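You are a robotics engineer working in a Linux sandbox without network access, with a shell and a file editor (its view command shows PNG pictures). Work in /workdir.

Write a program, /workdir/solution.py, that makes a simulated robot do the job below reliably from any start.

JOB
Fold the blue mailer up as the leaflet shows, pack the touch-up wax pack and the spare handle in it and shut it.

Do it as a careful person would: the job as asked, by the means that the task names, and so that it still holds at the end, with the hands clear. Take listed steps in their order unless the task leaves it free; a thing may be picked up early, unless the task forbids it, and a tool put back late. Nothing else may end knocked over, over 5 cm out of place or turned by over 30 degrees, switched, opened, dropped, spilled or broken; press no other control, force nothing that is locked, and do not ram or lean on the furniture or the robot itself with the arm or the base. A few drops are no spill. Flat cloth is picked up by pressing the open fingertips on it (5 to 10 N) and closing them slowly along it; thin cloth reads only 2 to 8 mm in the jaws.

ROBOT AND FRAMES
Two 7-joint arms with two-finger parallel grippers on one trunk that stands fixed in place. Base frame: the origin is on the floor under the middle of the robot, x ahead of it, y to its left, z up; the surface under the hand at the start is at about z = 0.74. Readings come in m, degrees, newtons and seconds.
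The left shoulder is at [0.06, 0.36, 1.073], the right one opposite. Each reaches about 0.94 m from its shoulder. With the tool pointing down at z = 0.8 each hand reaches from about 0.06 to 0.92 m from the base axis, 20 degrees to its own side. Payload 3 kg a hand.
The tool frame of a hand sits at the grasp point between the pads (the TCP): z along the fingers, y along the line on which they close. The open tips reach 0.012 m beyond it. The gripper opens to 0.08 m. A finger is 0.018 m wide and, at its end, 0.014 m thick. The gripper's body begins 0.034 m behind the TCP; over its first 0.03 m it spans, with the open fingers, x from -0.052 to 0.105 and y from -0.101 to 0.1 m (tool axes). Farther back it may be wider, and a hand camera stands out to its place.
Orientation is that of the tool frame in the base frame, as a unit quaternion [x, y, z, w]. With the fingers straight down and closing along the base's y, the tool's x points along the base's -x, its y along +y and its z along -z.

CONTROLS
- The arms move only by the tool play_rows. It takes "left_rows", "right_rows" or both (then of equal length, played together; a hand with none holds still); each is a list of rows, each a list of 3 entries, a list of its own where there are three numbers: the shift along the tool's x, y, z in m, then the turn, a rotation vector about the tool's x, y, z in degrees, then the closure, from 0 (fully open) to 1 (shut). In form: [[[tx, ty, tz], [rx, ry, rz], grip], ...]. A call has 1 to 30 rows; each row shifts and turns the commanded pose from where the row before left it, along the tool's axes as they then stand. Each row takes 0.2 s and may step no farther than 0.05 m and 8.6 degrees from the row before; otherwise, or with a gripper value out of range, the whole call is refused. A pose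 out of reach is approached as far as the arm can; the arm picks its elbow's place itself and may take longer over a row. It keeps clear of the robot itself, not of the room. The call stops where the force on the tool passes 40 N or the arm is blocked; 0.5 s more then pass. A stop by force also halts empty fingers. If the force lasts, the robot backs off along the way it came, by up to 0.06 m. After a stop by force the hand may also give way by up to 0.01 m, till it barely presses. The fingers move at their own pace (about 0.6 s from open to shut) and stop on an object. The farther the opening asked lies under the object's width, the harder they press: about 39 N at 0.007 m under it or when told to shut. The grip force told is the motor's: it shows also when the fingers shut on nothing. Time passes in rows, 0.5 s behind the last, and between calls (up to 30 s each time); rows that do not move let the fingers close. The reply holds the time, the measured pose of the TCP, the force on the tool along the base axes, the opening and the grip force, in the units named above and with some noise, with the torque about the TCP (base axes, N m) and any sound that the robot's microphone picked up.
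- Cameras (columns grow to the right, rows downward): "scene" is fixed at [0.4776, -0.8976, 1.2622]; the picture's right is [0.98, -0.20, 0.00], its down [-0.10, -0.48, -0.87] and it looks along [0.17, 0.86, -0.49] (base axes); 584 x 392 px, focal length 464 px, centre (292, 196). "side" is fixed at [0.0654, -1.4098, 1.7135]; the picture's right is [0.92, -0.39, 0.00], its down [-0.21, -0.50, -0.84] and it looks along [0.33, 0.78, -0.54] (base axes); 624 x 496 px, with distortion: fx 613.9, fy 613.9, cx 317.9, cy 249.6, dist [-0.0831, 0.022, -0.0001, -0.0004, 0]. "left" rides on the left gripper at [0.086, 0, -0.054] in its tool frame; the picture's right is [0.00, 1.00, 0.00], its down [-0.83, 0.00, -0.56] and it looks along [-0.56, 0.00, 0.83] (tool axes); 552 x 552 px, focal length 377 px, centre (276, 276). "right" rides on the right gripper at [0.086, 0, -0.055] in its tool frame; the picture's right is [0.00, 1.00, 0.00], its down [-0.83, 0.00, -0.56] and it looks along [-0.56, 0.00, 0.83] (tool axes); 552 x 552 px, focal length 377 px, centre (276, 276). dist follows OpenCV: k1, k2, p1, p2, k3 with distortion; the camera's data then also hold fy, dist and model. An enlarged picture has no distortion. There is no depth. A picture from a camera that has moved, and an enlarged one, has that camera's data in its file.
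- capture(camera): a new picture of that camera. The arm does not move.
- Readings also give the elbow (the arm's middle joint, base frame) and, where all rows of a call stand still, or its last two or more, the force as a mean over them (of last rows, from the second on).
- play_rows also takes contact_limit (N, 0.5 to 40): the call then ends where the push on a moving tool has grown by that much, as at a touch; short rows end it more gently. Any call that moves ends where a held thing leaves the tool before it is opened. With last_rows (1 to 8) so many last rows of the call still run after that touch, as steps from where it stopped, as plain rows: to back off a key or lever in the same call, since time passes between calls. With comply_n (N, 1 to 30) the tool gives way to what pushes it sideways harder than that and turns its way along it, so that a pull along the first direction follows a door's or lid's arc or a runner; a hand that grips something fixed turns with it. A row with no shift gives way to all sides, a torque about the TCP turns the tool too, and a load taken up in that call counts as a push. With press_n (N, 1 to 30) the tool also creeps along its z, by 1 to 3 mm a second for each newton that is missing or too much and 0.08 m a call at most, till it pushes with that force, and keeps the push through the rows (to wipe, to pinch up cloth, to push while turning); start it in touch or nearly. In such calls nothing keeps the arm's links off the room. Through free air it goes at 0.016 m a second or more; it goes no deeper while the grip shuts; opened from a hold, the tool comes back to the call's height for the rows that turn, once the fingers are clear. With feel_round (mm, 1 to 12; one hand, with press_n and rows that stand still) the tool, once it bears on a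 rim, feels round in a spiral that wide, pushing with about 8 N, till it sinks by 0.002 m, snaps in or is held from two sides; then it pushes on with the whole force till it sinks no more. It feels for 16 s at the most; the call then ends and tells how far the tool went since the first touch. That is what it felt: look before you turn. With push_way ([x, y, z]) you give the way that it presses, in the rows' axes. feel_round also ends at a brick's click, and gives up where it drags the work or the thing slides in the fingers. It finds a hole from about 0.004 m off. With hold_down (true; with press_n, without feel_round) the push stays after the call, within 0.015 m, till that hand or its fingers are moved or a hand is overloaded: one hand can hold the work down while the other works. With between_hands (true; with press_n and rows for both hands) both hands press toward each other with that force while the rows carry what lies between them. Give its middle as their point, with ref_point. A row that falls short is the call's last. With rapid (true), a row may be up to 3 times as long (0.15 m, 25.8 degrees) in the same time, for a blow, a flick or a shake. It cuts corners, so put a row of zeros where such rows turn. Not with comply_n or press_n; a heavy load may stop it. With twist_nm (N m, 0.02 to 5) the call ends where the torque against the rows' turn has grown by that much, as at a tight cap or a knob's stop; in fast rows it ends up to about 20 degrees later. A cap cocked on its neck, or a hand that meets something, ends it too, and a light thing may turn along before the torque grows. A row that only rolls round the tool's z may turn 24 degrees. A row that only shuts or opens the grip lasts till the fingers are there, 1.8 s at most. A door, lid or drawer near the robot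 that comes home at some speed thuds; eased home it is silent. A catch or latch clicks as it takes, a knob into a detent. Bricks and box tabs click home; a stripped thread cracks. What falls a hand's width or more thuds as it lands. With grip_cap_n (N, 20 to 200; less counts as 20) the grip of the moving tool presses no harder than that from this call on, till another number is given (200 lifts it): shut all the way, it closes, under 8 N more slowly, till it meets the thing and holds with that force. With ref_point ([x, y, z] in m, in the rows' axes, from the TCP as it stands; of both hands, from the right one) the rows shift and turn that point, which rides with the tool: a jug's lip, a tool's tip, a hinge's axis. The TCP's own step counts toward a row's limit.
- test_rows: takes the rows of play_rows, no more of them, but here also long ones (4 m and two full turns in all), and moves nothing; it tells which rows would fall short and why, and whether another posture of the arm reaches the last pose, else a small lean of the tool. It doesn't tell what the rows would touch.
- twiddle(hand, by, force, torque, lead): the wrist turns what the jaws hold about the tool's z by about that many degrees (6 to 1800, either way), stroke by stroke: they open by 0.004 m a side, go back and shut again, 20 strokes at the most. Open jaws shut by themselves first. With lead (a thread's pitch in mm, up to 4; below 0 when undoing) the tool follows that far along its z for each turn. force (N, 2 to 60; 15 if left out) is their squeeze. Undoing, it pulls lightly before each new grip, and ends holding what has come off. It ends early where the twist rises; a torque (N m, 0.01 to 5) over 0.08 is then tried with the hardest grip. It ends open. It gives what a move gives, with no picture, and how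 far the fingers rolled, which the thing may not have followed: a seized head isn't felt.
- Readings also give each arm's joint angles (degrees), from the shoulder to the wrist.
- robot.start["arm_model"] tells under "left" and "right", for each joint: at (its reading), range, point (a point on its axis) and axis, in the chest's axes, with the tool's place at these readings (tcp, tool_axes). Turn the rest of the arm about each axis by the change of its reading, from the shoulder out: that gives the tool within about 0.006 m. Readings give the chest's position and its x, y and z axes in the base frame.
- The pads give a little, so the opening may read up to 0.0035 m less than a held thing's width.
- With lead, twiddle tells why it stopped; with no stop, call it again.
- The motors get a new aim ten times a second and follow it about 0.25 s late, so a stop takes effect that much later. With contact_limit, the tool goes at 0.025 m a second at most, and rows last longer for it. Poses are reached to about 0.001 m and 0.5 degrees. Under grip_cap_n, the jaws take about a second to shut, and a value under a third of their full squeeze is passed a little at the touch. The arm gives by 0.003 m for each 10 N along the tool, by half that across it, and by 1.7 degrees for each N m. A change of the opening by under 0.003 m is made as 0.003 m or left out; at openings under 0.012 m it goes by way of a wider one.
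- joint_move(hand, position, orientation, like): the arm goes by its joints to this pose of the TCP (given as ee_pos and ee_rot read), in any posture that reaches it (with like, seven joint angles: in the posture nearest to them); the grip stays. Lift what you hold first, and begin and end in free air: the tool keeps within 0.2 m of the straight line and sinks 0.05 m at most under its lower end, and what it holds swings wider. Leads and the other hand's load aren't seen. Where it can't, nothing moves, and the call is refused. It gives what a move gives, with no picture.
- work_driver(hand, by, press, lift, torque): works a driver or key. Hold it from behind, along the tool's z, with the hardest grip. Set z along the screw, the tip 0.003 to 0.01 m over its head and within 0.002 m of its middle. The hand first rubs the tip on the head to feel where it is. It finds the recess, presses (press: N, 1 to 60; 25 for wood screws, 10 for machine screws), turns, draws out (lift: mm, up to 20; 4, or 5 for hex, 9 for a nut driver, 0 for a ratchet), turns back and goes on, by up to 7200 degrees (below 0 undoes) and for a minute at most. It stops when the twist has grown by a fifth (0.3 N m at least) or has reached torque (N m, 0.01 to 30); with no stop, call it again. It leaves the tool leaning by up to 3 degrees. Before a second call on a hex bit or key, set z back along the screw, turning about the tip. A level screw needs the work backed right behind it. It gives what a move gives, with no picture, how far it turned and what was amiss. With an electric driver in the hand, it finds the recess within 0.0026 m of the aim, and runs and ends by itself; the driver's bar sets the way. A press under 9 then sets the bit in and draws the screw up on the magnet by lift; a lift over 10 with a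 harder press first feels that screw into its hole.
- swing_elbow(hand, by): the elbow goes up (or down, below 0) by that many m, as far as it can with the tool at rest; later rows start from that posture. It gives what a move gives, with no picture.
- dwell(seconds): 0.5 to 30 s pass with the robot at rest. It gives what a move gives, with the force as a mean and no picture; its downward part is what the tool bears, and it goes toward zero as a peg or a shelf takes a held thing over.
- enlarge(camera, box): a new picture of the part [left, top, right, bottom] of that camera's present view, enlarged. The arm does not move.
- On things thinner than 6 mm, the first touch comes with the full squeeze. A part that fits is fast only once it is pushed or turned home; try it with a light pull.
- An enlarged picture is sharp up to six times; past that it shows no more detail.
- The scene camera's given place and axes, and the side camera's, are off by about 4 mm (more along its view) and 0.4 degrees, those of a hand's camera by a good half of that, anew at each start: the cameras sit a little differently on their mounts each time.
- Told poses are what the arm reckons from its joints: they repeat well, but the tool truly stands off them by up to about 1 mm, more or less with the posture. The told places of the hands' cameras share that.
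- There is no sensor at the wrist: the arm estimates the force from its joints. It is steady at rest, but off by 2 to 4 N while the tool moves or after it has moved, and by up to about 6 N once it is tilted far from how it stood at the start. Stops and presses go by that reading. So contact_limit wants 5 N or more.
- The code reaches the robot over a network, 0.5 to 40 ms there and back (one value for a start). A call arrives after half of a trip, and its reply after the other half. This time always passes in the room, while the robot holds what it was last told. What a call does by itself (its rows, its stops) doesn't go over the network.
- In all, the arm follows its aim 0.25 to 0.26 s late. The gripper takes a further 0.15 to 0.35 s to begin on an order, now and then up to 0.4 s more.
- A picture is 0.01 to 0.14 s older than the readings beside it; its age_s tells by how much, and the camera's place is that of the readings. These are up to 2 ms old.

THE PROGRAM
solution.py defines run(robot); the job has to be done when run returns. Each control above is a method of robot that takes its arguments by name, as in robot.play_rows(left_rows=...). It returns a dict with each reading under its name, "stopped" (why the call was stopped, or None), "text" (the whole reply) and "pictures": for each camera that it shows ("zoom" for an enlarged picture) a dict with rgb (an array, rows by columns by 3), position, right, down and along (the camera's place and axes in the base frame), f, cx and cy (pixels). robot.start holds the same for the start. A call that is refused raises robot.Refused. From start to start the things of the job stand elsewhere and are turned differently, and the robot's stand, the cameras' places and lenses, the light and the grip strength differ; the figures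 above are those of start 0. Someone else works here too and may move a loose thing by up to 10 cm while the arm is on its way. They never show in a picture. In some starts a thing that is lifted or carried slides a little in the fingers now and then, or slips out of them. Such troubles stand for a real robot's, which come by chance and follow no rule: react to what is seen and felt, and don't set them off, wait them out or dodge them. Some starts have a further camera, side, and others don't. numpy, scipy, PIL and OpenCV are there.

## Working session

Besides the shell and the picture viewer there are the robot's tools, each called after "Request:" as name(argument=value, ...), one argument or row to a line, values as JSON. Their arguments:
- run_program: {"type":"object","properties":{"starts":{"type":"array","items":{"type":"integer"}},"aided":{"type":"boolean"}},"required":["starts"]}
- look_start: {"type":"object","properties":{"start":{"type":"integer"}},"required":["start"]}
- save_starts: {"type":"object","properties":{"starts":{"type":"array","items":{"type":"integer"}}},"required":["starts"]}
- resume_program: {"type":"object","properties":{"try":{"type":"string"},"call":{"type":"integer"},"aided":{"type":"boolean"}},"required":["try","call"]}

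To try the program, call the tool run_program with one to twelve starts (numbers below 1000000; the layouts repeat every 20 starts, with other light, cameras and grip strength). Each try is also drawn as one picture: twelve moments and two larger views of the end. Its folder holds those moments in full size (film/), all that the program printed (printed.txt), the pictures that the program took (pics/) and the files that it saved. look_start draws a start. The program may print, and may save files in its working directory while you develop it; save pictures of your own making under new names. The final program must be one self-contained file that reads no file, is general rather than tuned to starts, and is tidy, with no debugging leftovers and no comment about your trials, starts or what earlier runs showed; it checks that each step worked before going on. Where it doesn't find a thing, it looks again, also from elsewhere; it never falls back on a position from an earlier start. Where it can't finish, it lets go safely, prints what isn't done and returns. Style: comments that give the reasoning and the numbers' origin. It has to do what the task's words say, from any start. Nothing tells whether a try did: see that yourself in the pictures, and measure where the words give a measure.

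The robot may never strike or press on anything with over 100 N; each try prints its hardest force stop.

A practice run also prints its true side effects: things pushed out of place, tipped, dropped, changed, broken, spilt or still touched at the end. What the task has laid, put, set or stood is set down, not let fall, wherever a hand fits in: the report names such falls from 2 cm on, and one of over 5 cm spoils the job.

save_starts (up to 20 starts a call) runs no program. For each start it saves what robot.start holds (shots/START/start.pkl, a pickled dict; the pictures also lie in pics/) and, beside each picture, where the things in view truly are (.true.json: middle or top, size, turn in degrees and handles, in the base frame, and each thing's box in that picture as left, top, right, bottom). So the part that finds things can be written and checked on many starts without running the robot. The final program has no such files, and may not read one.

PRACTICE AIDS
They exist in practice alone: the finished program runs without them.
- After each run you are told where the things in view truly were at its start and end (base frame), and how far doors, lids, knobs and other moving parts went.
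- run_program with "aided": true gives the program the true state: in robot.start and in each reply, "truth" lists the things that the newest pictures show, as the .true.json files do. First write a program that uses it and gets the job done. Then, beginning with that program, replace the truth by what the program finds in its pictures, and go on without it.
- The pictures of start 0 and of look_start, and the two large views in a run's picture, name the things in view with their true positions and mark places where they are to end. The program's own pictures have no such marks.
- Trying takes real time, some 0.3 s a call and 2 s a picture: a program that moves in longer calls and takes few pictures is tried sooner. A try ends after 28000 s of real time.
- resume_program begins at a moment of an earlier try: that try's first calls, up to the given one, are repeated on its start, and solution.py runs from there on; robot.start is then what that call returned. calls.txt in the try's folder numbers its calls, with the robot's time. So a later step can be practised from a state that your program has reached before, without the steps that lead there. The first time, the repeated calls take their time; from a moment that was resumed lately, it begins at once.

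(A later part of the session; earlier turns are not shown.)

```bash
cd /workdir && cat src/7_job.py
```

```text
# ---------------------------------------------------------------------------------------------------- the job

class Job:
    def __init__(self, robot):
        self.robot, self.arms = robot, Arms(robot)
        self.errors = {h: np.zeros(6) for h in SIDE}    # of the hand cameras
        self.mailer = self.edge = self.top = None
        self.places = {}                                # item's name: its frame on the table
        self.holder = None                              # the hand that holds the mailer
        self.clamped = None                             # (x, lean) of its hold, if that is on the front wall
        self.unsure = ()                                # creases that have been worked since the last look
        self.taken = None                               # (item, its frame, the grasp) of the item last picked up
        self.near = -1                                  # sign of x on the blank's side toward the robot

    # ------------------------------------------------------------------------------------------------ looking

    def travel(self, h, pose):
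        """Up to a height that clears the upright lid (225) and over to a pose, through free air."""
        arms = self.arms
        height = max(pose.p[2], TABLE + 265)
        if arms.error(h, pose)[0] < 40 and pose.p[2] == height:
            return arms.approach(h, pose)
        arms.lift_elbow(h)
        arms.approach(h, arms.raised(h, 265), pose._replace(p=vec(*pose.p[:2], height)), pose)

    def shoot(self, h):
        self.arms.wait(0.5)         # a picture is up to 0.14 s older than its readings, so let the arm come to rest
        reply = self.arms.note(self.robot.capture(camera=h))
        return View(h, {**self.arms.reading, **reply}, self.errors[h])

    def views_from(self, poses):
        for h, pose in poses.items():
            if max(self.arms.error(h, pose)) > 8:
                self.travel(h, pose)
                self.arms.unwind(h)
        return [self.shoot(h) for h in poses]

    def lookouts(self, az=105, slant=42):
        flat = self.mailer.angles.get('back', 0) < 45
        target = self.mailer.frame.out((0, 50, 0) if flat else (0, 20, 50))
        return {h: lookout(h, target, az, slant, 500 if flat else 400) for h in SIDE if h != self.holder}

    def track(self, views, creases, search):
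        """Fit the mailer from where it last was; the creases named may stand at any angle."""
        fits = []
        # While the back wall is only just begun, the lid can outweigh the rest: it lies down and tips the base up.
        back = self.mailer.angles.get('back', 0)
        for tip in (0, back) if 5 < back < 50 else (0,):
            mailer = self.mailer.bent({'base': tip})
            if search:
                mailer = best_place(mailer, views, steps(-130, 130, 13), steps(-42, 42, 6))
            spread = {name: 4 for name, angle in mailer.angles.items() if angle and not mailer.locked(name)}
            mailer = refine(mailer, views, {**spread, **dict.fromkeys(creases, 15)}, spans=(20, 12, 8, 5))
            for name in creases:
                mailer = best_angle(mailer, views, name, steps(-90 if name == 'lid' else -30, 126, 3),
                                    self.mailer.angles.get(name, 0))
            fits.append(refine(mailer, views, {**spread, **dict.fromkeys(creases, 4)}, spans=(8, 5, 4, 3)))
        return max(fits, key=lambda mailer: agreement(mailer, views))

    def look(self, *creases, thorough=False):
        """Measure the mailer with the hands that are free; if it isn't where it was, search wider and from elsewhere.
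        thorough: from all three bearings together."""
        views = []
        for az, slant in ((105, 42), (140, 35), (80, 30)):
            views = (views if thorough else []) + self.views_from(self.lookouts(az, slant))
            for search in (False, True) if az == 80 or not thorough else ():
                mailer = self.track(views, (*self.unsure, *creases), search)
                if agreement(mailer, views) > 0.62:
                    self.mailer, self.unsure = mailer, ()
                    return mailer.frame
        raise Trouble('the mailer does not look as it should')

    def confirm(self, h):
        """With h about to take hold, the other hand looks again: someone may have moved the mailer meanwhile."""
        self.holder, planned = h, self.mailer.frame
        if self.look().gap(planned) > 8:
            raise Trouble('the mailer has been moved')
        return self.mailer.frame

    def table_views(self, x=500):
        """Each half of the table from 450 above, the cameras over its near edge."""
        return self.views_from({h: lookout(h, vec(x + 120, SIDE[h] * 340, TABLE), 180, 15, 466) for h in SIDE})

    def survey(self):
        """Find the blank, calibrate the cameras on it from bearings 120 degrees apart, and map the table."""
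        views = self.table_views() + self.views_from({h: lookout(h, vec(630, 0, TABLE), 105, 42, 560) for h in SIDE})
        self.mailer = find_blank(views)
        views += self.views_from({h: lookout(h, self.mailer.frame.out((0, 50, 0)) * (0.5, 0.5, 1) + vec(300, 0, 0), 60, 42, 420)
                                  for h in SIDE})
        self.mailer = refine(self.mailer, views, {}, self.errors, (12, 8, 5, 4, 3, 3))
        if min(agreement(self.mailer, [view]) for view in views[2:]) < 0.7:
            raise Trouble('the pictures of the blank do not agree')
        self.edge, self.top = find_table(views)
        self.near = -1 if abs(self.mailer.frame.yaw) < 90 else 1
        self.spot_items(views, (WAX, HANDLE))

    def spot_items(self, views, items):
        area = (MAP[..., 0] > self.edge) & (cv2.blur(self.top.astype(np.float32), (41, 41)) > 0.4)
        for item in items:
            self.places[item.name] = find_item(item, views, self.mailer, area)

    def locate(self, item):
        """Where an item lies: where it was last seen, or else looked for over the whole table, from two places."""
        for x in (500, 580):
            if self.places[item.name] is None:
                self.spot_items(self.table_views(x) + self.views_from(self.lookouts()), [item])
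        if self.places[item.name] is None:
            raise Trouble(f'the {item.name} is not to be seen')
        return self.places[item.name]

    # ------------------------------------------------------------------------------------------------ trying again

    def back_out(self, h):
        """Jaws open, then back along the fingers and up, or by the first other way that is free."""
        arms = self.arms
        p, R, g = arms.aim[h]
        if arms.width(h) > g + 1.5:
            arms.grip(h, arms.width(h) + 14, grip_cap_n=200)
        arms.lift_elbow(h)
        for way in (-R[:, 2], vec(0, 0, 1), vec(0, SIDE[h], 0.3)):
            with suppress(Trouble):
                arms.move(h, Pose(arms.aim[h].p + 70 * way, R, None), step=8)
                return arms.approach(h, arms.raised(h, 265))

    def let_go(self):
        """Put back what is being carried and get the hands out of whatever they are in, the holder last."""
        arms = self.arms
        if arms.carrying:
            with suppress(Trouble):
                self.put_back(arms.carrying)
        for h in sorted(SIDE, key=lambda h: h == self.holder):
            if arms.aim[h].p[2] < TABLE + 260 and h != arms.carrying:
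                self.back_out(h)
        self.holder = self.clamped = None

    def attempt(self, what, step, *args):
        """Each step looks, works, looks again and raises Trouble if it hasn't got there; it then gets another go."""
        for _ in range(4):
            try:
                return step(*args)
            except (Trouble, self.robot.Refused) as trouble:
                print(f'{what}: {trouble}')
                with suppress(Trouble, self.robot.Refused):
                    self.let_go()
        raise Trouble(what)

    def expect(self, angles):
        """Note how creases should stand after the work that follows; the next look measures them, whatever happens."""
        self.mailer, self.unsure = self.mailer.bent(angles), tuple(angles)

    def check(self, name, least):
        self.look()
        if self.mailer.angles[name] < least:
            self.look(name, thorough=True)
        if self.mailer.angles[name] < least:
            raise Trouble(f'it stands at {self.mailer.angles[name]:.0f} degrees only')

    # ------------------------------------------------------------------------------------------------ the items

    def pick(self, item, side_on):
        """Take an item from the table; returns the hand. side_on: with the camera on the side that packing needs."""
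        arms = self.arms
        frame = self.locate(item)
        h = 'left' if frame.c[1] > 0 else 'right'
        self.places[item.name] = None
        for _ in range(4):
            at = frame.out((0, item.grip, 0))
            # To be packed, the handle's bow must point away from the robot while the camera points to the arm's side.
            R = grasp_axes(h, at, [frame.yaw + 90 - 90 * SIDE[h]] if side_on else [frame.yaw, frame.yaw + 180])
            if R is None:
                raise Trouble(f'the {item.name} is out of reach')
            # The fingertips take the top 8 mm only, so that the item hangs low enough when the hand is over the box.
            grasp = Pose(at + vec(0, 0, 10) - R @ vec(*TIP), R, item.opening)
            hover = grasp._replace(p=grasp.p - 70 * R[:, 2], g=80)
            self.travel(h, hover) if arms.error(h, hover)[0] > 60 else arms.approach(h, hover)
            seen = find_item(item, [self.shoot(h)], self.mailer, np.linalg.norm(MAP - at[:2], axis=2) < 140)
            if seen is None:
                raise Trouble(f'the {item.name} is not where it was')
            if item is WAX and abs(wrap(seen.yaw - frame.yaw)) > 90:
                seen = Frame(*seen.c[:2], seen.yaw + 180)
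            frame, gap = seen, seen.gap(frame)
            if gap < 4:
                break
        else:
            raise Trouble(f'the {item.name} does not lie still')
        arms.move(h, grasp._replace(p=grasp.p - 25 * R[:, 2]), step=12)
        arms.feel(h, grasp)
        if not arms.nip(h, item.width, grip_cap_n=25):         # the wax pack is a light carton
            raise Trouble(f'the jaws missed the {item.name}')
        arms.carrying, self.taken = h, (item, frame, grasp._replace(g=None))
        return h, frame

    def carry_item(self, h, item, *poses, **options):
        arms = self.arms
        try:
            arms.move(h, *poses, **options)
        except Trouble:
            arms.wait(1)            # jaws that have lost their load need this long to shut
            raise
        finally:
            if arms.width(h) < item.width / 2:
                arms.carrying = None
        if not arms.carrying:
            raise Trouble(f'the {item.name} slipped out')

    def put_down(self, h, item, pose):
        """Lower the item the last 15 mm by feel, and let go of it wherever that ends."""
        arms = self.arms
        with suppress(Trouble):
            arms.feel(h, pose)
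        arms.carrying = None
        arms.grip(h, item.width + 8, grip_cap_n=200)
        arms.move(h, Pose(arms.aim[h].p - 45 * pose.R[:, 2], pose.R, None), step=10)

    def put_back(self, h):
        item, frame, grasp = self.taken
        now = self.arms.aim[h]
        now = self.arms.raised(h, 150 if np.linalg.norm((now.p - self.mailer.frame.c)[:2]) < 250 else 45)
        self.carry_item(h, item, now, grasp._replace(p=vec(*grasp.p[:2], now.p[2])),
                        grasp._replace(p=grasp.p + vec(0, 0, 20)), step=15)
        self.put_down(h, item, grasp)
        self.places[item.name] = frame

    def clearance(self):
        """Map of how far each cell is from the room that the work needs: the strip in which the box is folded, with
        the low sweep of the leaning hands beside it, and the way of the flat blank to the table's edge."""
        x, y = MAP[..., 0] - self.edge, abs(MAP[..., 1])
        free = ~((y < 375) | ((x < 90) & (y < 470))).astype(bool)
        if not any(self.mailer.angles.values()):
            for part in steps(0, 1, 0.05):
                points = cells(self.mailer.frame.toward(self.station('edge'), part).out(BLANK.point))
                column, row = np.clip(points, 0, np.array(free.shape[::-1]) - 1).astype(int).T
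                free[row, column] = False
        return cv2.distanceTransform(free.astype(np.uint8), cv2.DIST_L2, 3) * CELL

    def park(self, item):
        """Set an item aside, lengthwise to the robot, unless it is out of the way and can be taken as packing needs."""
        frame, clearance = self.locate(item), self.clearance()
        h = 'left' if frame.c[1] > 0 else 'right'
        at = frame.out((0, item.grip, 0))
        R = grasp_axes(h, at, [frame.yaw + 90 - 90 * SIDE[h]] if item is HANDLE else [frame.yaw, frame.yaw + 180])
        corners = frame.out(np.pad(np.vstack(item.pieces), ((0, 0), (0, 1))))
        if R is not None and R[2, 2] < -0.999 and sample(clearance, cells(corners)).min() > 12:
            return
        bare = self.top.copy()
        for other, place in self.places.items():
            if place is not None and other != item.name:
                bare &= np.linalg.norm(MAP - place.c[:2], axis=2) > 100
        bare |= (np.linalg.norm(MAP - frame.c[:2], axis=2) < 70) & (MAP[..., 0] > self.edge + 30)
        fits = cv2.erode((bare & (clearance > 15)).astype(np.uint8), np.ones((51, 15), np.uint8)) > 0
        fits &= (np.linalg.norm(MAP - shoulder(h), axis=2) < 730) & (MAP[..., 1] * SIDE[h] > 0)
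        if not fits.any():
            raise Trouble(f'there is no room to set the {item.name} aside')
        # Nearest to where it lies, but rather inward than out toward the table's end.
        cost = np.linalg.norm(MAP - frame.c[:2], axis=2) + 2 * abs(MAP[..., 1])
        spot = MAP.reshape(-1, 2)[np.where(fits, cost, np.inf).argmin()]
        h, frame = self.pick(item, False)
        p, R, _ = self.arms.aim[h]
        turn = wrap(2 * -frame.yaw) / 2
        if not -45 < SIDE[h] * (attitude(h, R)[0] + turn) < 245:
            turn -= 180 * np.sign(turn)
        goal = Frame(*spot, frame.yaw + turn)
        down = Pose(goal.c + rz(turn) @ (p - frame.c) + vec(0, 0, 1), rz(turn) @ R, None)
        # It travels 25 mm up: clear of the card and of the other item, and no harm is done if it slips.
        above = down._replace(p=down.p + vec(0, 0, 25))
        self.carry_item(h, item, Pose(p + vec(0, 0, 25), R, None), above, step=15)
        self.put_down(h, item, down)
        self.places[item.name] = goal

    # ------------------------------------------------------------------------------------------------ moving the mailer

    def station(self, name):
        """The three places of work. 'edge': the blank's long sides run along the table's edge, so that one end of the
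        front wall and a corner of the tuck flap overhang it. 'inland': the near side strip is on the table far enough
< truncated lines 275-408 >
...ertips 9 below the top and slide them under the overhanging card."""
        M = self.mailer.frame

        def pose(y, z):
            return M.pose((x, y, z), hand(-90 * sy, 38, 90 * sy), 0, (9, 0, 12))

        if max(pose(y, 0).p[0] for y in (outside, under)) > self.edge - 22:
            raise Trouble('the card does not overhang enough')
        self.travel(h, pose(outside, 25))
        self.arms.feel(h, pose(outside, -9), pose(under, -9))

    def fold_front(self):
        arms, s = self.arms, self.near
        h = HAND_AT[-s]
        self.bring('edge')
        # Pressed behind its middle, the base would tip up about its back crease. 27 off centre, one fingertip is
        # over the table's edge no more and the other not yet on the slots.
        M = self.press_on(OTHER[h], (-s * 27, -12), hand(-90, 40, 90), 80, 16)
        self.get_under(h, -1, s * 78, -135, -108)

        def pose(a):
            return ramp(M, -1, s * np.interp(a, (25, 70), (78, 25)), a, np.interp(a, (0, 60), (53, 48)),
                        np.interp(a, (0, 25, 110), (38, 50, 58)))

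        self.expect({'front': 76})
        arms.move(h, *map(pose, steps(-8, 136, 6)))
        arms.wait(3)
        arms.move(h, *map(pose, steps(130, 58, 8)))
        arms.move(h, arms.raised(h, 120))
        self.release()
        self.check('front', 60)

    def lift_back(self):
        """Start the back wall's crease from the tuck flap's corner, the only part of that end that overhangs.
        It stays some 20 degrees up, enough to get under it again away from the edge."""
        arms, s = self.arms, self.near
        h = HAND_AT[s]
        self.bring('edge')
        M = self.press_on(OTHER[h], (-s * 27, -12), hand(-90, 8, -90), 80, 17)
        self.get_under(h, 1, s * 58, 295, 266)

        def pose(a, radius=None):
            return ramp(M, 1, s * 58, a, radius or np.interp(a, (0, 60), (210, 190)), np.interp(a, (0, 8, 90), (38, 45, 60)))

        self.mailer = self.mailer.bent({'lid': 4})
        self.expect({'back': 19})
        arms.move(h, *map(pose, [*steps(0, 10, 2), *steps(12, 64, 4), *steps(56, 16, 8)]), pose(16, 250))
        arms.move(h, arms.raised(h, 200))
        self.check('back', 12)
        self.release()

    def fold_back(self):
        """The lid swings right over the base here, so the holder presses on the near side strip instead."""
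        arms, s = self.arms, self.near
        h = HAND_AT[s]
        self.bring('inland')
        M = self.press_on(OTHER[h], (s * 193, 0), hand(outward(s)), 70, 27)
        start = min(16, self.mailer.angles['back'] - 8)

        def long(a, radius=None):
            return ramp(M, 1, s * 35, a, radius or np.interp(a, (20, 60), (203, 190)), np.interp(a, (8, 90), (45, 60)))

        def short(a):
            return ramp(M, 1, s * 12, a, np.interp(a, (100, 150), (54, 51)), np.interp(a, (95, 150), (62, 38)))

        self.travel(h, long(start, 250))
        self.expect({'back': 86})
        arms.move(h, long(start), step=20)
        arms.move(h, *map(long, steps(start, 88, 4)))
        arms.move(h, short(88), step=20)
        arms.move(h, *map(short, steps(94, 130, 6)))
        # From here on the ears meet the side strips and the blank creeps forward: 160 asked makes about 148.
        arms.move(h, *map(short, (140, 148, 154, 160)), step=1.5)
        arms.wait(4)
        arms.move(h, *map(short, steps(154, 99, 5)), ramp(M, 1, s * 12, 80, 50, 70),
                  M.pose((s * 12, 110, 55), hand(-90, 70, 90)), M.pose((s * 12, 190, 150), hand(-90, 50, 90)))
        self.mailer = self.mailer.bent({('back ear', 1): -10, ('back ear', -1): -10})
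        self.check('back', 80)
        self.release()

    # ------------------------------------------------------------------------------------------------ leaflet, picture 3

    def fold_front_ear(self, s):
        arms, h = self.arms, HAND_AT[s]
        M = self.hold_wall(-s * 62, 25)

        def pose(a, z=41):
            return front_ear_pose(M, s, 88, a, z)

        # In from the side: straight above the ear the hand would come too near the holder's wrist.
        self.travel(h, M.pose((s * 190, -60, 170), hand(-90, 6, outward(s)), 0))
        arms.approach(h, pose(-20, 85))
        arms.feel(h, pose(-20))
        self.expect({('front ear', s): 85})
        arms.move(h, *map(pose, steps(-10, 156, 10)))
        arms.wait(3)
        arms.move(h, *map(pose, steps(140, 60, 20)), pose(60, 95), M.pose((s * 190, -50, 170), hand(-90, 6, outward(s))))
        self.check(('front ear', s), 68)

    def fold_back_ear(self, s):
        arms, h = self.arms, HAND_AT[s]
        M, out = self.hold_wall(-s * 62, 25), outward(s)
        R = hand(out + 180, 62, out)

        def pose(a):
            return back_ear_pose(M, s, self.mailer.angles['back'], a)

        self.travel(h, M.pose((s * 190, 30, 90), R, 78))
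        self.expect({('back ear', s): 85})
        arms.move(h, M.pose((s * 190, 45, 55), R), pose(-42), step=15)
        arms.move(h, *map(pose, [*steps(-35, 70, 7), *steps(75, 115, 5), *steps(120, 156, 9)]))
        arms.wait(3)
        arms.move(h, *[pose(a)._replace(g=0) for a in (140, 125, 110)], M.pose((s * 170, 25, 60), R),
                  M.pose((s * 230, 0, 160), hand(out + 180, 30, out)))
        self.check(('back ear', s), 68)

    # ------------------------------------------------------------------------------------------------ pictures 4 and 5

    def raise_side(self, s):
        """The holder lifts the box by 22 mm, the other hand gets under the side strip and creases the outer wall."""
        arms, h = self.arms, HAND_AT[s]
        M, out = self.hold_wall(-s * 62, 25), outward(s)
        held = arms.aim[self.holder]

        def pose(x, z):
            return M.pose((s * x, -20, z), hand(out + 180, 38, out), 0, (-9, 0, 12))

        self.travel(h, pose(255, 25))
        arms.feel(h, pose(255, 2))
        arms.move(self.holder, held._replace(p=held.p + vec(0, 0, 22)), step=8)
        arms.move(h, pose(210, 2), step=8)
        arms.move(self.holder, held, step=8)
        self.expect({('outer', s): 36})
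        arms.move(h, *[side_ramp(M, s, a, np.interp(a, (10, 60), (50, 44)), np.interp(a, (5, 60), (38, 58)))
                       for a in steps(8, 76, 4)])
        arms.wait(2)
        arms.move(h, *[side_ramp(M, s, a, 44, 55) for a in steps(70, 30, 8)], side_ramp(M, s, 26, 85, 50))
        self.check(('outer', s), 22)

    def nudge_back(self, s):
        """Under 84 degrees the back wall lifts its ear's corner into the way of the side wall's top.
        A push on the wing, by the open hand's rear finger, leaves it at the upper end of its play."""
        arms, h, M = self.arms, HAND_AT[s], self.mailer.frame

        def pose(x, y):
            return M.pose((s * x, y, 122), hand(outward(s) + 180, 60, outward(s)), 78)

        self.travel(h, pose(230, 20))
        arms.move(h, pose(160, 56), pose(120, 56))
        arms.move(h, pose(120, 4), step=10)
        arms.move(h, pose(120, 45), step=5)
        arms.move(h, pose(170, 45), pose(230, 0))

    def roll_side(self, s):
        arms, h = self.arms, HAND_AT[s]
        M = self.hold_wall(-s * 62, 25)
        clicks = arms.clicks
        if ('inner', -s) not in self.mailer.angles:
            self.nudge_back(s)
        self.travel(h, side_roll(M, s, 28, 0, 85, 40, 0))
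        arms.move(h, *roll_path(M, s))
        arms.move(h, *[pinch_pose(M, s, *pose) for pose in
                       ((28, -12, 31.5), (24, -12, 31.3), (20, -12, 31), (16, -11, 30.5), (13, -5, 28))], step=1)
        arms.move(h, pinch_pose(M, s, 13, 0, 25), step=1.5)
        arms.grip(h, 0)
        # Pinched together and drawn down, the two tabs click into their slots at a little over 20 N.
        for z in steps(22, 5, 1.5):
            arms.move(h, pinch_pose(M, s, 0, 0, z), step=1.5)
            if arms.lift(h) > (26 if arms.clicks >= clicks + 2 else 35):
                break
        arms.move(h, pinch_pose(M, s, 0, 0, 24), step=4)
        arms.grip(h, 30)
        if arms.clicks < clicks + 2:
            arms.move(h, pinch_pose(M, s, 30, 0, 75))
            arms.grip(h, 0)
            arms.press(h, lambda z: M.pose((s * 85, -4, 65.5 + z), hand(-90), 0), 34)
        arms.move(h, arms.raised(h, 150))
        self.mailer = self.mailer.bent({('outer', s): 89.5, ('top', s): 81, ('inner', s): 98, 'back': 88,
                                        ('front ear', s): 89, ('back ear', s): 89})
        if arms.clicks < clicks + 2:
            raise Trouble('the tabs did not click')
        self.look()

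    # ------------------------------------------------------------------------------------------------ leaflet, picture 6

    def fold_wing(self, s, x, lean):
        """x and lean are the holder's."""
        arms, h = self.arms, HAND_AT[s]
        M, out = self.hold_wall(x, lean), outward(s)
        R = hand(out + 180, 68, out)

        def pose(a):
            return wing_pose(M, s, self.mailer.angles['back'], self.mailer.angles['lid'], a)

        self.travel(h, M.pose((s * 190, 95, 100), R, 0))
        self.expect({('wing', s): 92})
        arms.move(h, pose(-25), step=15)
        arms.move(h, *map(pose, steps(-15, 145, 8)))
        arms.move(h, *map(pose, (152, 158, 164)), step=2)
        arms.wait(3)
        arms.move(h, *map(pose, steps(155, 75, 10)), M.pose((s * 170, 10, 110), R),
                  M.pose((s * 230, 0, 170), hand(out + 180, 30, out)))
        self.check(('wing', s), 84)

    def fold_tuck(self):
        """Keep the tuck flap upright while the lid swings back: that creases the flap, and the lid stays some
        60 degrees open, which a hand needs to get down to the box."""
        arms, h = self.arms, 'right'
        M = self.hold_wall(-22, 12)
        start = self.mailer.angles['lid']

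        def pose(lid, height=42, g=None):
            return tuck_pose(M, 1, self.mailer.angles['back'], lid, height, g)

        self.travel(h, pose(start, 90, 50))
        arms.feel(h, pose(start))
        if not arms.nip(h, 3):
            raise Trouble('the jaws missed the tuck flap')
        self.expect({'lid': -61, 'tuck': 60})
        arms.move(h, *map(pose, steps(start, -108, 4)))
        arms.wait(3)
        arms.move(h, *map(pose, steps(-104, -60, 4)))
        arms.grip(h, 40)
        arms.move(h, pose(-60, 110))
        self.release()
        self.look()
        if self.mailer.angles['lid'] > -45 or self.mailer.angles['tuck'] < 40:
            raise Trouble('the lid has sprung back')

    # ------------------------------------------------------------------------------------------------ packing

    def pack(self, item, y, z):
        """Lay an item lengthwise in the box, the jaws at y. The hand's body, 46 above the fingertips, comes to rest
        between the front wall and the lid; leaning 8 degrees to the front it gets the fingertips down to z."""
        arms = self.arms
        self.look()
        h, _ = self.pick(item, item is HANDLE)
        M, s = self.mailer.frame, -SIDE[h]

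        def pose(x, height):
            return M.pose((x, y, height), hand(outward(s), 8, -90))

        self.carry_item(h, item, arms.raised(h, 45), pose(s * 280, 40), pose(s * 200, 135), step=20)
        self.holder = h
        M = self.look()
        self.holder = None
        self.carry_item(h, item, pose(0, 135), pose(0, 85), step=20)
        arms.settle(h)
        self.put_down(h, item, pose(0, z))
        self.views_from({h: lookout(h, M.out((0, 0, 10)), 90, 18, 340)})

    # ------------------------------------------------------------------------------------------------ leaflet, picture 7

    def hold_side(self, s):
        h, M = HAND_AT[s], self.mailer.frame
        self.travel(h, wall_top_pose(M, s, 90))
        self.confirm(h)
        self.arms.press(h, lambda z: wall_top_pose(M, s, 64 + z), 17)
        return self.look()

    def shut(self):
        arms, h, s = self.arms, 'right', 1
        self.look()
        M = self.hold_side(-s)
        start = self.mailer.angles['lid']
        if start < 0:
            self.travel(h, M.pose((s * 140, *on_lid(start - 16, 10, 15)), hand(outward(s) + 180, 62, outward(s)), 0))
            self.expect({'lid': 17})
            arms.move(h, lid_push_pose(M, s, start - 8, 10), step=15)
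            arms.move(h, *[lid_push_pose(M, s, a) for a in steps(start - 2, 66, 6)])
            arms.wait(2)
            arms.move(h, *[lid_push_pose(M, s, a) for a in steps(60, -4, 8)],
                      M.pose((s * 170, 90, 190), hand(outward(s) + 180, 62, outward(s))))
            M = self.look()
            start = self.mailer.angles['lid']

        def open_hand(a):
            return astride_pose(M, s, on_lid(a, np.interp(a, (0, 30), (18, 22)), 2), np.interp(a, (-30, 20), (0, -20)), 80)

        def pressing(a):
            return astride_pose(M, s, on_lid(a, np.interp(a, (72, 90), (35, 28))), np.interp(a, (72, 84), (16, 0)), 46)

        self.travel(h, open_hand(min(start - 8, 40)))
        self.expect({'lid': 90, 'tuck': 89})
        arms.move(h, *map(open_hand, steps(min(start - 8, 40), 45, 5)))
        arms.move(h, vee_pose(M, s, 45, 50, 26, 40), step=4)
        # At 115 degrees the flap's end is 95 from the lid's crease and passes inside the front wall, which is 106 from it.
        arms.move(h, *[vee_pose(M, s, 45, t, 26, np.interp(t, (50, 115), (40, 36))) for t in steps(55, 115, 5)])
        arms.move(h, *[vee_pose(M, s, a, np.interp(a, (62, 72), (115, 108)), np.interp(a, (45, 72), (26, 35)),
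                                np.interp(a, (45, 72), (36, 22))) for a in steps(48, 72, 3)])
        arms.move(h, *map(pressing, steps(74, 93, 2)))
        arms.wait(2)
        arms.move(h, arms.raised(h, 110), step=4)
        self.release()
        self.check('lid', 86)

    def plan(self):
        """The steps in their order, as (what, step, arguments...)."""
        yield 'finding the blank', self.survey
        for item in (WAX, HANDLE):
            yield f'setting the {item.name} aside', self.park, item
        yield 'folding the front wall', self.fold_front
        yield 'starting the back wall', self.lift_back
        yield 'folding the back wall', self.fold_back
        yield 'turning the box to the robot', self.bring, 'square'
        for s in (-1, 1):
            yield f'folding the {HAND_AT[s]} front ear', self.fold_front_ear, s
            yield f'folding the {HAND_AT[s]} back ear', self.fold_back_ear, s
        for s in (1, -1):
            yield f'raising the {HAND_AT[s]} side wall', self.raise_side, s
            yield f'rolling the {HAND_AT[s]} side wall in', self.roll_side, s
        yield 'folding the left wing', self.fold_wing, -1, 62, 25
        yield 'folding the right wing', self.fold_wing, 1, -22, 12
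        yield 'folding the tuck flap', self.fold_tuck
        yield 'packing the wax pack', self.pack, WAX, 10, 28
        yield 'packing the handle', self.pack, HANDLE, -15, 25
        yield 'shutting the lid', self.shut
```

```bash
cd /workdir && sed -n 272,412p src/7_job.py
```

```text
    def station(self, name):
        """The three places of work. 'edge': the blank's long sides run along the table's edge, so that one end of the
        front wall and a corner of the tuck flap overhang it. 'inland': the near side strip is on the table far enough
        to be pressed on. 'square': the front wall faces the robot, and each hand has one side."""
        s = self.near
        if name == 'square':
            return Frame(np.clip(self.edge + 150, 600, 640), 0, -90)
        if name == 'edge':
            return Frame(self.edge + 35, s * 60, 90 + s * 87)
        # Inland the far strip's end gets as far as the leaflet may stand, so take a place where it lies on bare table.
        end = block(-s * steps(180, 231, CELL), steps(-57, 57, CELL), (0,))
        return max((Frame(self.edge + 203, s * y, 90 + s * 80) for y in (100, 70, 40, 10, -20)),
                   key=lambda M: round(sample(self.top.astype(np.float32), cells(M.out(end))).mean(), 2))

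    def slide_blank(self, goal):
        """One stretch of the flat blank's way."""
        arms, M = self.arms, self.mailer.frame
        plan = plan_cage(M, goal)
        if plan is None:
            return self.drag_blank(goal)
        corners, goal = plan
        middle = M.toward(goal, 0.5).yaw
        az = {h: min((0, 90, 180, 270), key=lambda a: abs(wrap(middle + a - SIDE[h] * 120))) for h in SIDE}

        def poses(frame, gap, z):
            return {h: cage_pose(frame, corners[h], az[h], gap, z) for h in SIDE}

        arms.move_together(poses(M, 8, 280))
        arms.move_together(poses(M, 8, 70))
        for h in SIDE:
            arms.settle(h)
        # Both cameras now see the blank from close by; it may have been moved while the hands were on their way.
        views = [self.shoot(h) for h in SIDE]
        seen = refine(self.mailer, views, {}, spans=(8, 5))
        if agreement(seen, views) < 0.35 or seen.frame.gap(M) > 8:
            raise Trouble('the mailer has been moved')
        arms.move_together(poses(M, 8, 20), step=15)
        # The tips glide 0.8 over the table and 0.8 from the card's edges.
        arms.move_together(poses(M, 8, 0.8), step=5, contact_limit=10)
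        arms.move_together(poses(M, 0.8, 0.8), step=3)
        count = int(np.ceil(max(abs(wrap(goal.yaw - M.yaw)) / 3, np.linalg.norm(goal.c - M.c) / 10)))
        way = [poses(M.toward(goal, k / count), 0.8, 0.8) for k in range(1, count + 1)]
        arms.play({h: [pose[h] for pose in way] for h in SIDE})
        self.mailer.frame = goal
        arms.move_together(poses(goal, 6, 0.8), step=3)
        arms.move_together(poses(goal, 6, 265))

    def drag_blank(self, goal):
        """Where no pair of corners is in reach, fingertips pressed lightly on the blank draw it nearer by friction."""
        arms, M = self.arms, self.mailer.frame
        at = M.out((0, 45, 3))
        h = 'left' if at[1] > 0 else 'right'
        R = grasp_axes(h, at, [180])
        if R is None:
            raise Trouble('the blank is out of reach')
        way = (goal.c - M.c) * min(1, 90 / np.linalg.norm(goal.c - M.c))

        def pose_at(z):
            return Pose(touch(at + vec(0, 0, z - 1.5), vec(0, 0, 1), R), R, 0)

        self.travel(h, pose_at(25))
        arms.press(h, pose_at, 7)
        arms.move(h, arms.aim[h]._replace(p=arms.aim[h].p + way), step=5)
        self.mailer.frame = Frame(*(M.c + 0.7 * way)[:2], M.yaw)
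        arms.move(h, arms.raised(h, 100))

    def clamp(self, x, lean, upright=True):
        """Hold the box by its front wall at x; upright: stand the wall up at 88 degrees, as the side walls need it."""
        arms, h = self.arms, HAND_AT[np.sign(x)]
        self.travel(h, clamp_pose(self.mailer, x, lean, 110, 40))
        planned = self.mailer           # measured by both cameras, and so better than what one of them sees now
        self.confirm(h)
        self.mailer = planned
        arms.move(h, clamp_pose(self.mailer, x, lean, 85))
        arms.feel(h, clamp_pose(self.mailer, x, lean))
        self.clamped = x, lean
        if not arms.nip(h, 3):
            raise Trouble('the jaws missed the front wall')
        if upright:
            self.mailer = self.mailer.bent({'front': 88})
            arms.move(h, clamp_pose(self.mailer, x, lean), turn=4)

    def release(self):
        arms, h = self.arms, self.holder
        if self.clamped:
            arms.grip(h, 40)
            arms.move(h, clamp_pose(self.mailer, *self.clamped, 150), step=20)
        elif h:
            arms.move(h, arms.raised(h, 150), step=20)
        self.holder = self.clamped = None

    def hold_wall(self, x, lean):
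        """Make sure that the front wall is clamped at x, and measure the box as it is held."""
        if not self.clamped or self.clamped[0] != x:
            self.release()
            self.look('front')
            self.clamp(x, lean)
        return self.look()

    def bring(self, name):
        """Take the mailer to a station: caged while it is flat, and by the front wall once that stands."""
        goal = self.station(name)
        for _ in range(6):
            M = self.look()
            if M.gap(goal, 270) < 11:           # the tuck flap's corner is 270 out and has 14 to spare at the edge
                return M
            if self.mailer.angles.get('front', 0) < 45:
                self.slide_blank(goal)
                continue
            # Pads that lie square to the wall cling to it when they open, so the hand leans: away from its shoulder,
            # which keeps the wrist bent, unless the reach asks for the other way.
            self.clamp(-35 * self.near, -10 if name == 'square' or goal.c[0] > 715 else 10, upright=False)
            idle = OTHER[self.holder]
            self.travel(idle, lookout(idle, vec(goal.c[0], SIDE[idle] * 100, TABLE), 105, 42, 420))
            count = int(np.ceil(max(abs(wrap(goal.yaw - M.yaw)) / 5, np.linalg.norm(goal.c - M.c) / 15)))
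            way = [Mailer(M.toward(goal, k / count), self.mailer.angles) for k in range(1, count + 1)]
            self.arms.play({self.holder: [clamp_pose(mailer, *self.clamped, g=0) for mailer in way]})
            self.mailer = way[-1]
            self.release()
        raise Trouble('the mailer does not get to its place')

    def press_on(self, h, at, R, g, force):
        """Hold the flat card down with the open fingertips; the other hand then measures it as it is held."""
        M = self.mailer.frame

        def pose_at(z):
            return M.pose((*at, 3 + 9 * np.sqrt(max(0, 1 - R[2, 2] ** 2)) + z), R, g)

        self.travel(h, pose_at(25 + 100 * sin(self.mailer.angles['base'])))
        self.confirm(h)
        self.arms.press(h, pose_at, force)
        return self.confirm(h)

    # ------------------------------------------------------------------------------------------------ leaflet, picture 2

    def get_under(self, h, sy, x, outside, under):
        """Beyond the table's edge, dip the fingertips 9 below the top and slide them under the overhanging card."""
        M = self.mailer.frame

        def pose(y, z):
            return M.pose((x, y, z), hand(-90 * sy, 38, 90 * sy), 0, (9, 0, 12))
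```

```bash
cd /workdir && cat src/6_poses.py src/2_arms.py
```

```text
# ---------------------------------------------------------------------------------------------------- hand poses
# M is the mailer's frame and s the sign of x on the side that a hand works from. Once the box faces the robot,
# s = 1 is the right hand's side. Hands lean sideways wherever they can: a lean toward the shoulder straightens the wrist.

HAND_AT = {1: 'right', -1: 'left'}


def outward(s):
    return 90 - 90 * s


def lookout(h, target, az, slant, distance):
    """The open hand with its camera at the bearing az from the target (mirrored for the right hand), looking down at it
    slant degrees off the vertical. The target is 27 degrees off the tool's z: mid-picture, clear of the fingers."""
    az *= SIDE[h]
    R = hand(az, slant - 27, az)
    eye = target + distance * vec(sin(slant) * cos(az), sin(slant) * sin(az), cos(slant))
    return Pose(eye - R @ vec(86, 0, -54), R, 80)


def touch(at, normal, R, half_width=14):
    """The TCP that puts the leading corner of the shut fingertips on the point `at` of a face with that normal."""
    lead = np.clip(-6 * normal @ R, -1, 1)
    return at + 1.5 * normal - R @ vec(9 * lead[0], half_width * lead[1], 12)


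def in_frame(M, axes, origin, tcp, R, g):
    return M.pose(origin + axes @ tcp, axes @ R, g, (0, 0, 0))


# The cage: two shut hands stand in opposite inside corners of the flat blank, which then follows them exactly.
CAGES = [((-s * 139.4, -55.3), back) for s in (1, -1) for back in ((s * 139.4, 55.3), (s * 77.3, 219.5))]


def cage_pose(M, corner, az, gap, z):
    half = vec(9, 14) if az % 180 == 0 else vec(14, 9)
    return M.pose((*(corner + np.sign(corner) * (half + gap)), z), hand(az), 0)


def plan_cage(start, goal):
    """Corners for the two hands and the farthest frame on the way to goal that they can take the blank to, or None.
    The hands must stay in reach, and within 52 degrees of side by side, or the arms get in each other's way."""
    for part in (1, 0.75, 0.5, 0.35, 0.2):
        options = []
        for left, right in CAGES + [pair[::-1] for pair in CAGES]:
            strain = 0
            for k in (0, 0.5, 1):
                l, r = start.toward(goal, part * k).out([(*left, 0), (*right, 0)])
                strain = max(strain, abs(wrap(bearing(l - r) - 90)) / 52,
                             (reach('left', l) - 600) / 160, (reach('right', r) - 600) / 160)
            options.append((strain, left, right))
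        strain, left, right = min(options)
        if strain < 1:
            return {'left': left, 'right': right}, start.toward(goal, part)
    return None


def ramp(M, sy, x, angle, radius, lean):
    """Shut fingertips on the outer face of the front (sy = -1) or back wall at that angle, radius from its crease."""
    R, normal = hand(-90 * sy, lean, 90 * sy), vec(0, sy * sin(angle), -cos(angle))
    at = vec(x, sy * (54 + radius * cos(angle)), 1.5 + radius * sin(angle)) + 1.5 * normal
    return M.pose(at, R, 0, (9 * np.clip(-8 * normal @ R[:, 0], -1, 1), 0, 12))


def wall_frame(sy, angle):
    """Axes and origin of the front or back wall; when it stands upright, the axes are the mailer's own."""
    return rx(sy * (angle - 90)), vec(0, sy * 54, 1.5)


def clamp_pose(mailer, x, lean, z=47, g=None):
    """The jaws astride the front wall, in line with it, so that shutting them doesn't tip the box."""
    out = outward(np.sign(x))
    R, t = folded(mailer.angles)['front']
    return in_frame(mailer.frame, R @ rx(90), R @ vec(0, -54, 0) + t, vec(x, 0, z), hand(out, lean, out), g)


def front_ear_pose(M, s, wall, angle, z=41):
    """Upright fingers on the outer face of a front ear; the card bears on their flare, which is 16 wide there."""
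    R = hand(-90, 6, outward(s))
    at = vec(s * 90, 0, z) + np.interp(angle, (0, 90), (22, 27)) * vec(s * cos(angle), sin(angle), 0)
    return in_frame(M, *wall_frame(-1, wall), touch(at, vec(s * sin(angle), -cos(angle), 0), R, 16), R, 0)


def back_ear_pose(M, s, wall, angle):
    """The rear finger of a part-open hand sweeps a back ear from the side, under the wing. With the jaws open
    the camera stays in front of the wing; they shut as the ear goes round, to fit between it and the front ear."""
    def by_angle(angles, values):
        return np.interp(angle, angles, values)

    out = outward(s)
    axes, origin = wall_frame(1, wall + by_angle((-10, 20, 70, 110), (0, 5, 5, 0)))
    g = by_angle((-40, 0, 70, 110), (78, 36, 36, 0))
    R = rx(4) @ hand(out + 180, by_angle((70, 120), (62, 58)), out)
    at = (vec(s * 90, 0, by_angle((60, 120), (44, 31))) + 1.5 * vec(s * sin(angle), cos(angle), 0)
          + by_angle((50, 110), (38, 27)) * vec(s * cos(angle), -sin(angle), 0))
    corner = vec(9, np.sign(R[1, 1]) * (g / 2 + by_angle((80, 100), (0, 14))), 12)
    return in_frame(M, axes, origin, at - R @ corner, R, g)


def side_face(s, outer, rolled, along):
    """A point on the outer face of a side strip, `along` the inner wall, and the normal there.
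    outer is the outer wall's angle and rolled that of the two creases of the wall's top together."""
    def way(a):
        return vec(s * cos(a), 0, sin(a))

    normal = way(outer + rolled - 90)
    return (vec(s * 93.2, 0, 1.5) + 61.2 * way(outer) + 6.7 * way(outer + rolled / 2) + along * way(outer + rolled)
            + 1.5 * normal), normal


def side_ramp(M, s, outer, along, lean):
    R = hand(outward(s) + 180, lean, outward(s))
    at, normal = side_face(s, outer, 0, along)
    return M.pose(at + vec(0, -8, 0), R, 0, (9 * np.clip(-8 * normal @ R[:, 0], -1, 1), 0, 12))


def side_roll(M, s, outer, rolled, along, lean, g=None):
    """The inner fingertip on the inner wall; without g, the jaws are so wide that the other one backs the outer wall."""
    at, normal = side_face(s, outer, rolled, along)
    across = vec(-s * cos(lean), 0, sin(lean))
    if g is None:
        g = (95.2 + 20 * max(0, -sin(lean)) - s * at[0]) / cos(lean)
    at = at - across * (g / 2 + 7 - 7 * np.clip(5 * normal @ across, -1, 1))
    return M.pose(at + vec(0, -4, 0), hand(-90, lean, outward(s)), g)


def roll_path(M, s):
    """Stand the strip up and roll its inner wall over and down. Toward the end the hand leans inward, which lifts
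    the inner fingertip: it then pushes the wall sideways instead of jamming the tabs on the floor."""
    at = np.interp
    return ([side_roll(M, s, a, 0, at(a, (30, 90), (48, 42)), 40, at(a, (40, 90), (0, 44))) for a in range(28, 89, 4)]
            + [side_roll(M, s, 90, b, at(b, (0, 90), (42, 38)), at(b, (0, 90), (40, 28)), at(b, (0, 60), (44, 52)))
               for b in range(0, 90, 6)]
            + [side_roll(M, s, 90, b, at(b, (90, 156), (38, 42)), at(b, (90, 150), (28, -12))) for b in range(90, 157, 3)])


def pinch_pose(M, s, g, lean, z):
    """The jaws round both walls of a side, which are 9.7 thick together."""
    across = vec(-s * cos(lean), 0, sin(lean))
    return M.pose(vec(s * (95.2 - 20 * sin(lean)), -4, z) + across * max(g, 9.7) / 2, hand(-90, lean, outward(s)), g)


def lid_frame(back, lid):
    """Axes (x, outward, along the lid) and the origin on the lid's crease."""
    axes, origin = wall_frame(1, back)
    return axes @ rx(lid), origin + axes @ vec(0, 0, 61)


def wing_pose(M, s, back, lid, angle):
    """Shut fingers from the side on a wing's outer face. The push tilts back wall and lid forward by 3 and 5 degrees."""
    def by_angle(angles, values):
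        return np.interp(angle, angles, values)

    R = rz(-s * by_angle((0, 60, 150), (5, 15, 8))) @ hand(outward(s) + 180, 68, outward(s))
    at = vec(s * 82, 0, by_angle((60, 110), (40, 50))) + by_angle((60, 120), (33, 31)) * vec(s * cos(angle), -sin(angle), 0)
    frame = lid_frame(back + by_angle((0, 20, 70, 110), (0, 3, 3, -1)), lid + by_angle((0, 20, 70, 110), (1, 3, 3, -1)))
    return in_frame(M, *frame, touch(at, vec(s * sin(angle), cos(angle), 0), R), R, 0)


def tuck_pose(M, s, back, lid, height=42, g=None):
    """The jaws astride the tuck flap, which stands upright whatever the lid's angle."""
    axes, origin = lid_frame(back, lid)
    return M.pose(origin + axes @ vec(s * 35, 0, 104.5) + vec(0, 0, height), hand(outward(s), 25, outward(s)), g, (0, 0, 0))


def wall_top_pose(M, s, z):
    """Both fingertips end-on on the outer edge of a side wall's top, leaning out so that lid and wing pass the hand."""
    return M.pose((s * 94.7, 4, z), hand(outward(s), 39, outward(s)), 66, (-3, 0, 12))


def on_lid(lid, short, off=1.5):
    """(y, z) of the point `short` before the lid's far crease and `off` outside its mid-plane, the back wall upright."""
    return vec(55, 62.5) + (104.5 - short) * vec(-sin(lid), cos(lid)) + off * vec(cos(lid), sin(lid))


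def lid_push_pose(M, s, lid, off=0):
    """Shut fingers from the side on the lid's outer face. A push on the tuck flap would only fold that."""
    R = hand(outward(s) + 180, 62, outward(s))
    return M.pose(touch(vec(s * 64, *on_lid(lid, 22, off)), vec(0, cos(lid), sin(lid)), R), R, 0, (0, 0, 0))


def astride_pose(M, s, rear, lean, g):
    """The rear fingertip's inner corner at rear = (y, z), the wrist leaning toward the front."""
    return M.pose((-s * 10, *(rear - g / 2 * vec(cos(lean), sin(lean)))), hand(outward(s), lean, -90), g)


def vee_pose(M, s, lid, tuck, short, along):
    """One fingertip on the lid and one on the tuck flap. Both creases spring against them, so both angles are set."""
    rear, a = on_lid(lid, short), lid + tuck
    across = rear - (on_lid(lid, 0, 0) + along * vec(-sin(a), cos(a)) + 1.5 * vec(cos(a), sin(a)))
    return astride_pose(M, s, rear, bearing(across), np.hypot(*across))


def grasp_axes(h, at, azimuths):
    """Tool axes for taking a thing at `at` with the camera at one of the azimuths: upright, or leaning as little as the
    reach asks, and rather along the thing than across it, which would tilt the pads. None if it is out of reach."""
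    options = []
    for az in azimuths:
        turn = (SIDE[h] * az + 75) % 360 - 75
        for along in range(-30, 31, 5):
            for across in (-10, -5, 0, 5, 10):
                R = rz(az) @ ry(along) @ rx(across) @ hand(0)
                if -45 < turn < 245 and reach(h, at - 190 * R[:, 2]) < 780:
                    options.append((abs(along) + 3 * abs(across) + abs(turn - 120) / 40, len(options), R))
    return min(options)[2] if options else None


# ---------------------------------------------------------------------------------------------------- the arms

class Arms:
    """Plays lists of absolute poses as the robot's relative rows."""

    def __init__(self, robot):
        self.robot, self.reading = robot, robot.start
        self.aim = {h: self.measured(h) for h in SIDE}
        self.clicks = 0                 # clicks heard so far
        self.carrying = None            # the hand that has one of the two items in its jaws

    def note(self, reply):
        self.reading = {**self.reading, **reply}
        self.clicks += sum(line.count('click') for line in reply['text'].split('\n') if line.startswith('heard'))
        return reply

    def measured(self, h):
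        r = self.reading
        return Pose(1000 * vec(*r[h + '_ee_pos']), Rotation.from_quat(r[h + '_ee_rot']).as_matrix(), self.width(h))

    def width(self, h):
        return float(np.clip(1000 * self.reading[h + '_width'], 0, 80))

    def lift(self, h):
        """The upward force on the tool."""
        return self.reading[h + '_wrist_force'][2]

    def error(self, h, pose):
        """How far the tool is from a pose, in mm and degrees."""
        now = self.measured(h)
        return np.linalg.norm(now.p - pose.p), np.degrees(Rotation.from_matrix(now.R.T @ pose.R).magnitude())

    def resync(self, h):
        self.aim[h] = self.measured(h)._replace(g=self.aim[h].g)

    def rows(self, h, path):
        rows = []
        for pose in path:
            last = self.aim[h]
            turn = np.degrees(Rotation.from_matrix(last.R.T @ pose.R).as_rotvec())
            rows.append([(last.R.T @ (pose.p - last.p) / 1000).tolist(), turn.tolist(), float(1 - pose.g / 80)])
            self.aim[h] = pose
        return rows

    def play(self, paths, **options):
        """One pose a row; the hands' paths are equally long. Raises Trouble where a hand is stopped or falls short."""
        for i in range(0, len(next(iter(paths.values()))), 30):
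            part = {h: path[i:i + 30] for h, path in paths.items()}
            reply = self.note(self.robot.play_rows(**{h + '_rows': self.rows(h, part[h]) for h in part}, **options))
            if reply['stopped']:
                for h in part:
                    self.resync(h)
                if 'left the tool' not in reply['stopped'] or self.carrying in part:
                    raise Trouble(reply['stopped'])
                # Card that moves between the jaws is told as a loss too; that is no reason to give up the fold.
                for h in part:
                    k = i + int(np.argmin([sum(self.error(h, pose)) for pose in part[h]]))
                    self.move(h, *paths[h][k:], step=3, **options)
                return
            for h in part:
                distance, angle = self.error(h, self.aim[h])
                if distance > 12 + 0.4 * np.linalg.norm(reply[h + '_wrist_force']) or angle > 6:
                    self.resync(h)
                    raise Trouble(f'the {h} hand fell short of its aim')

    def line(self, h, poses, step, turn, count=None):
        path, last = [], self.aim[h]
        for pose in poses:
            g = last.g if pose.g is None else float(np.clip(pose.g, 0, 80))
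            a, b = attitude(h, last.R), attitude(h, pose.R)
            swing = abs(b[0] - a[0]) + np.hypot(*(b - a)[1:])
            n = count or max(1, int(np.ceil(max(np.linalg.norm(pose.p - last.p) / step, swing / turn) - 1e-6)))
            for part in np.arange(1, n + 1) / n:
                az, *lean = a + (b - a) * part
                path.append(Pose(last.p + (pose.p - last.p) * part, hand(az, np.hypot(*lean), bearing(lean)), g))
            last = path[-1]
        return path

    def move(self, h, *poses, step=40, turn=8, **options):
        """Through the poses in straight lines, at most step mm and turn degrees in a row of 0.2 s."""
        self.play({h: self.line(h, poses, step, turn)}, **options)

    def move_together(self, poses, step=40, **options):
        count = max(len(self.line(h, [pose], step, 8)) for h, pose in poses.items())
        self.play({h: self.line(h, [pose], step, 8, count) for h, pose in poses.items()}, **options)

    def feel(self, h, *poses):
        """A slow move that should meet nothing. 10 N is well over the force reading's drift of 2 to 4 N."""
        self.move(h, *poses, step=5, contact_limit=10)

    def settle(self, h):
        """In free air the tool stands on the robot's own aim, so whatever the sum of the rows has drifted is taken out."""
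        aim = self.aim[h]
        distance, angle = self.error(h, aim)
        if distance > 1 or angle > 0.7:
            self.resync(h)
            self.move(h, aim)

    def approach(self, h, *poses):
        self.move(h, *poses)
        self.settle(h)

    def press(self, h, pose_at, force):
        """Bear down till the force is reached; pose_at(z) is the pose z above first touch. The arm gives 1 mm for 3 N."""
        idle = self.lift(h)
        self.feel(h, pose_at(2))
        for depth in np.arange(2.5, 15, 1.5):
            self.move(h, pose_at(-depth), step=3)
            if self.lift(h) - idle > force - 2:
                return
        raise Trouble('nothing was felt under the fingers')

    def grip(self, h, g, **options):
        self.move(h, self.aim[h]._replace(g=g), **options)

    def nip(self, h, width, **options):
        """Shut the jaws on a thing of that width, and tell whether it is there. They stop just short of it first:
        pads that hit thin card at full pace bite in and don't let go of it. A smaller step than 3 mm isn't made."""
        self.grip(h, width + 4.3)
        self.grip(h, width + 0.7)
        self.grip(h, 0, **options)
        return abs(self.width(h) - width) < 1.6 + width / 15

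    def raised(self, h, height):
        """The hand's aim, taken up till the TCP is at least that high over the table."""
        p, R, g = self.aim[h]
        return Pose(vec(p[0], p[1], max(p[2], TABLE + height)), R, g)

    def wait(self, seconds):
        self.note(self.robot.dwell(seconds=seconds))

    def lift_elbow(self, h):
        """A long turn of the hand leaves the elbow hanging inward, where it bars the other arm's way."""
        if self.reading[h + '_joint angles'][2] < -25:
            self.note(self.robot.swing_elbow(hand=h, by=0.2))

    def unwind(self, h):
        """The elbow drifts aside from move to move; put it back over the line to the hand. Free air only."""
        if abs(self.reading[h + '_joint angles'][2] - 10) < 8:
            return
        p, R, _ = self.aim[h]
        inward = -SIDE[h] * bearing(p[:2] - shoulder(h))
        like = [inward - 10, 8, 10, 120, 0, 50, SIDE[h] * attitude(h, R)[0] + inward - 181]
        try:
            self.note(self.robot.joint_move(hand=h, position=(p / 1000).tolist(), like=[float(q) for q in like],
                                            orientation=Rotation.from_matrix(R).as_quat().tolist()))
        except self.robot.Refused:
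            return
        self.resync(h)
```

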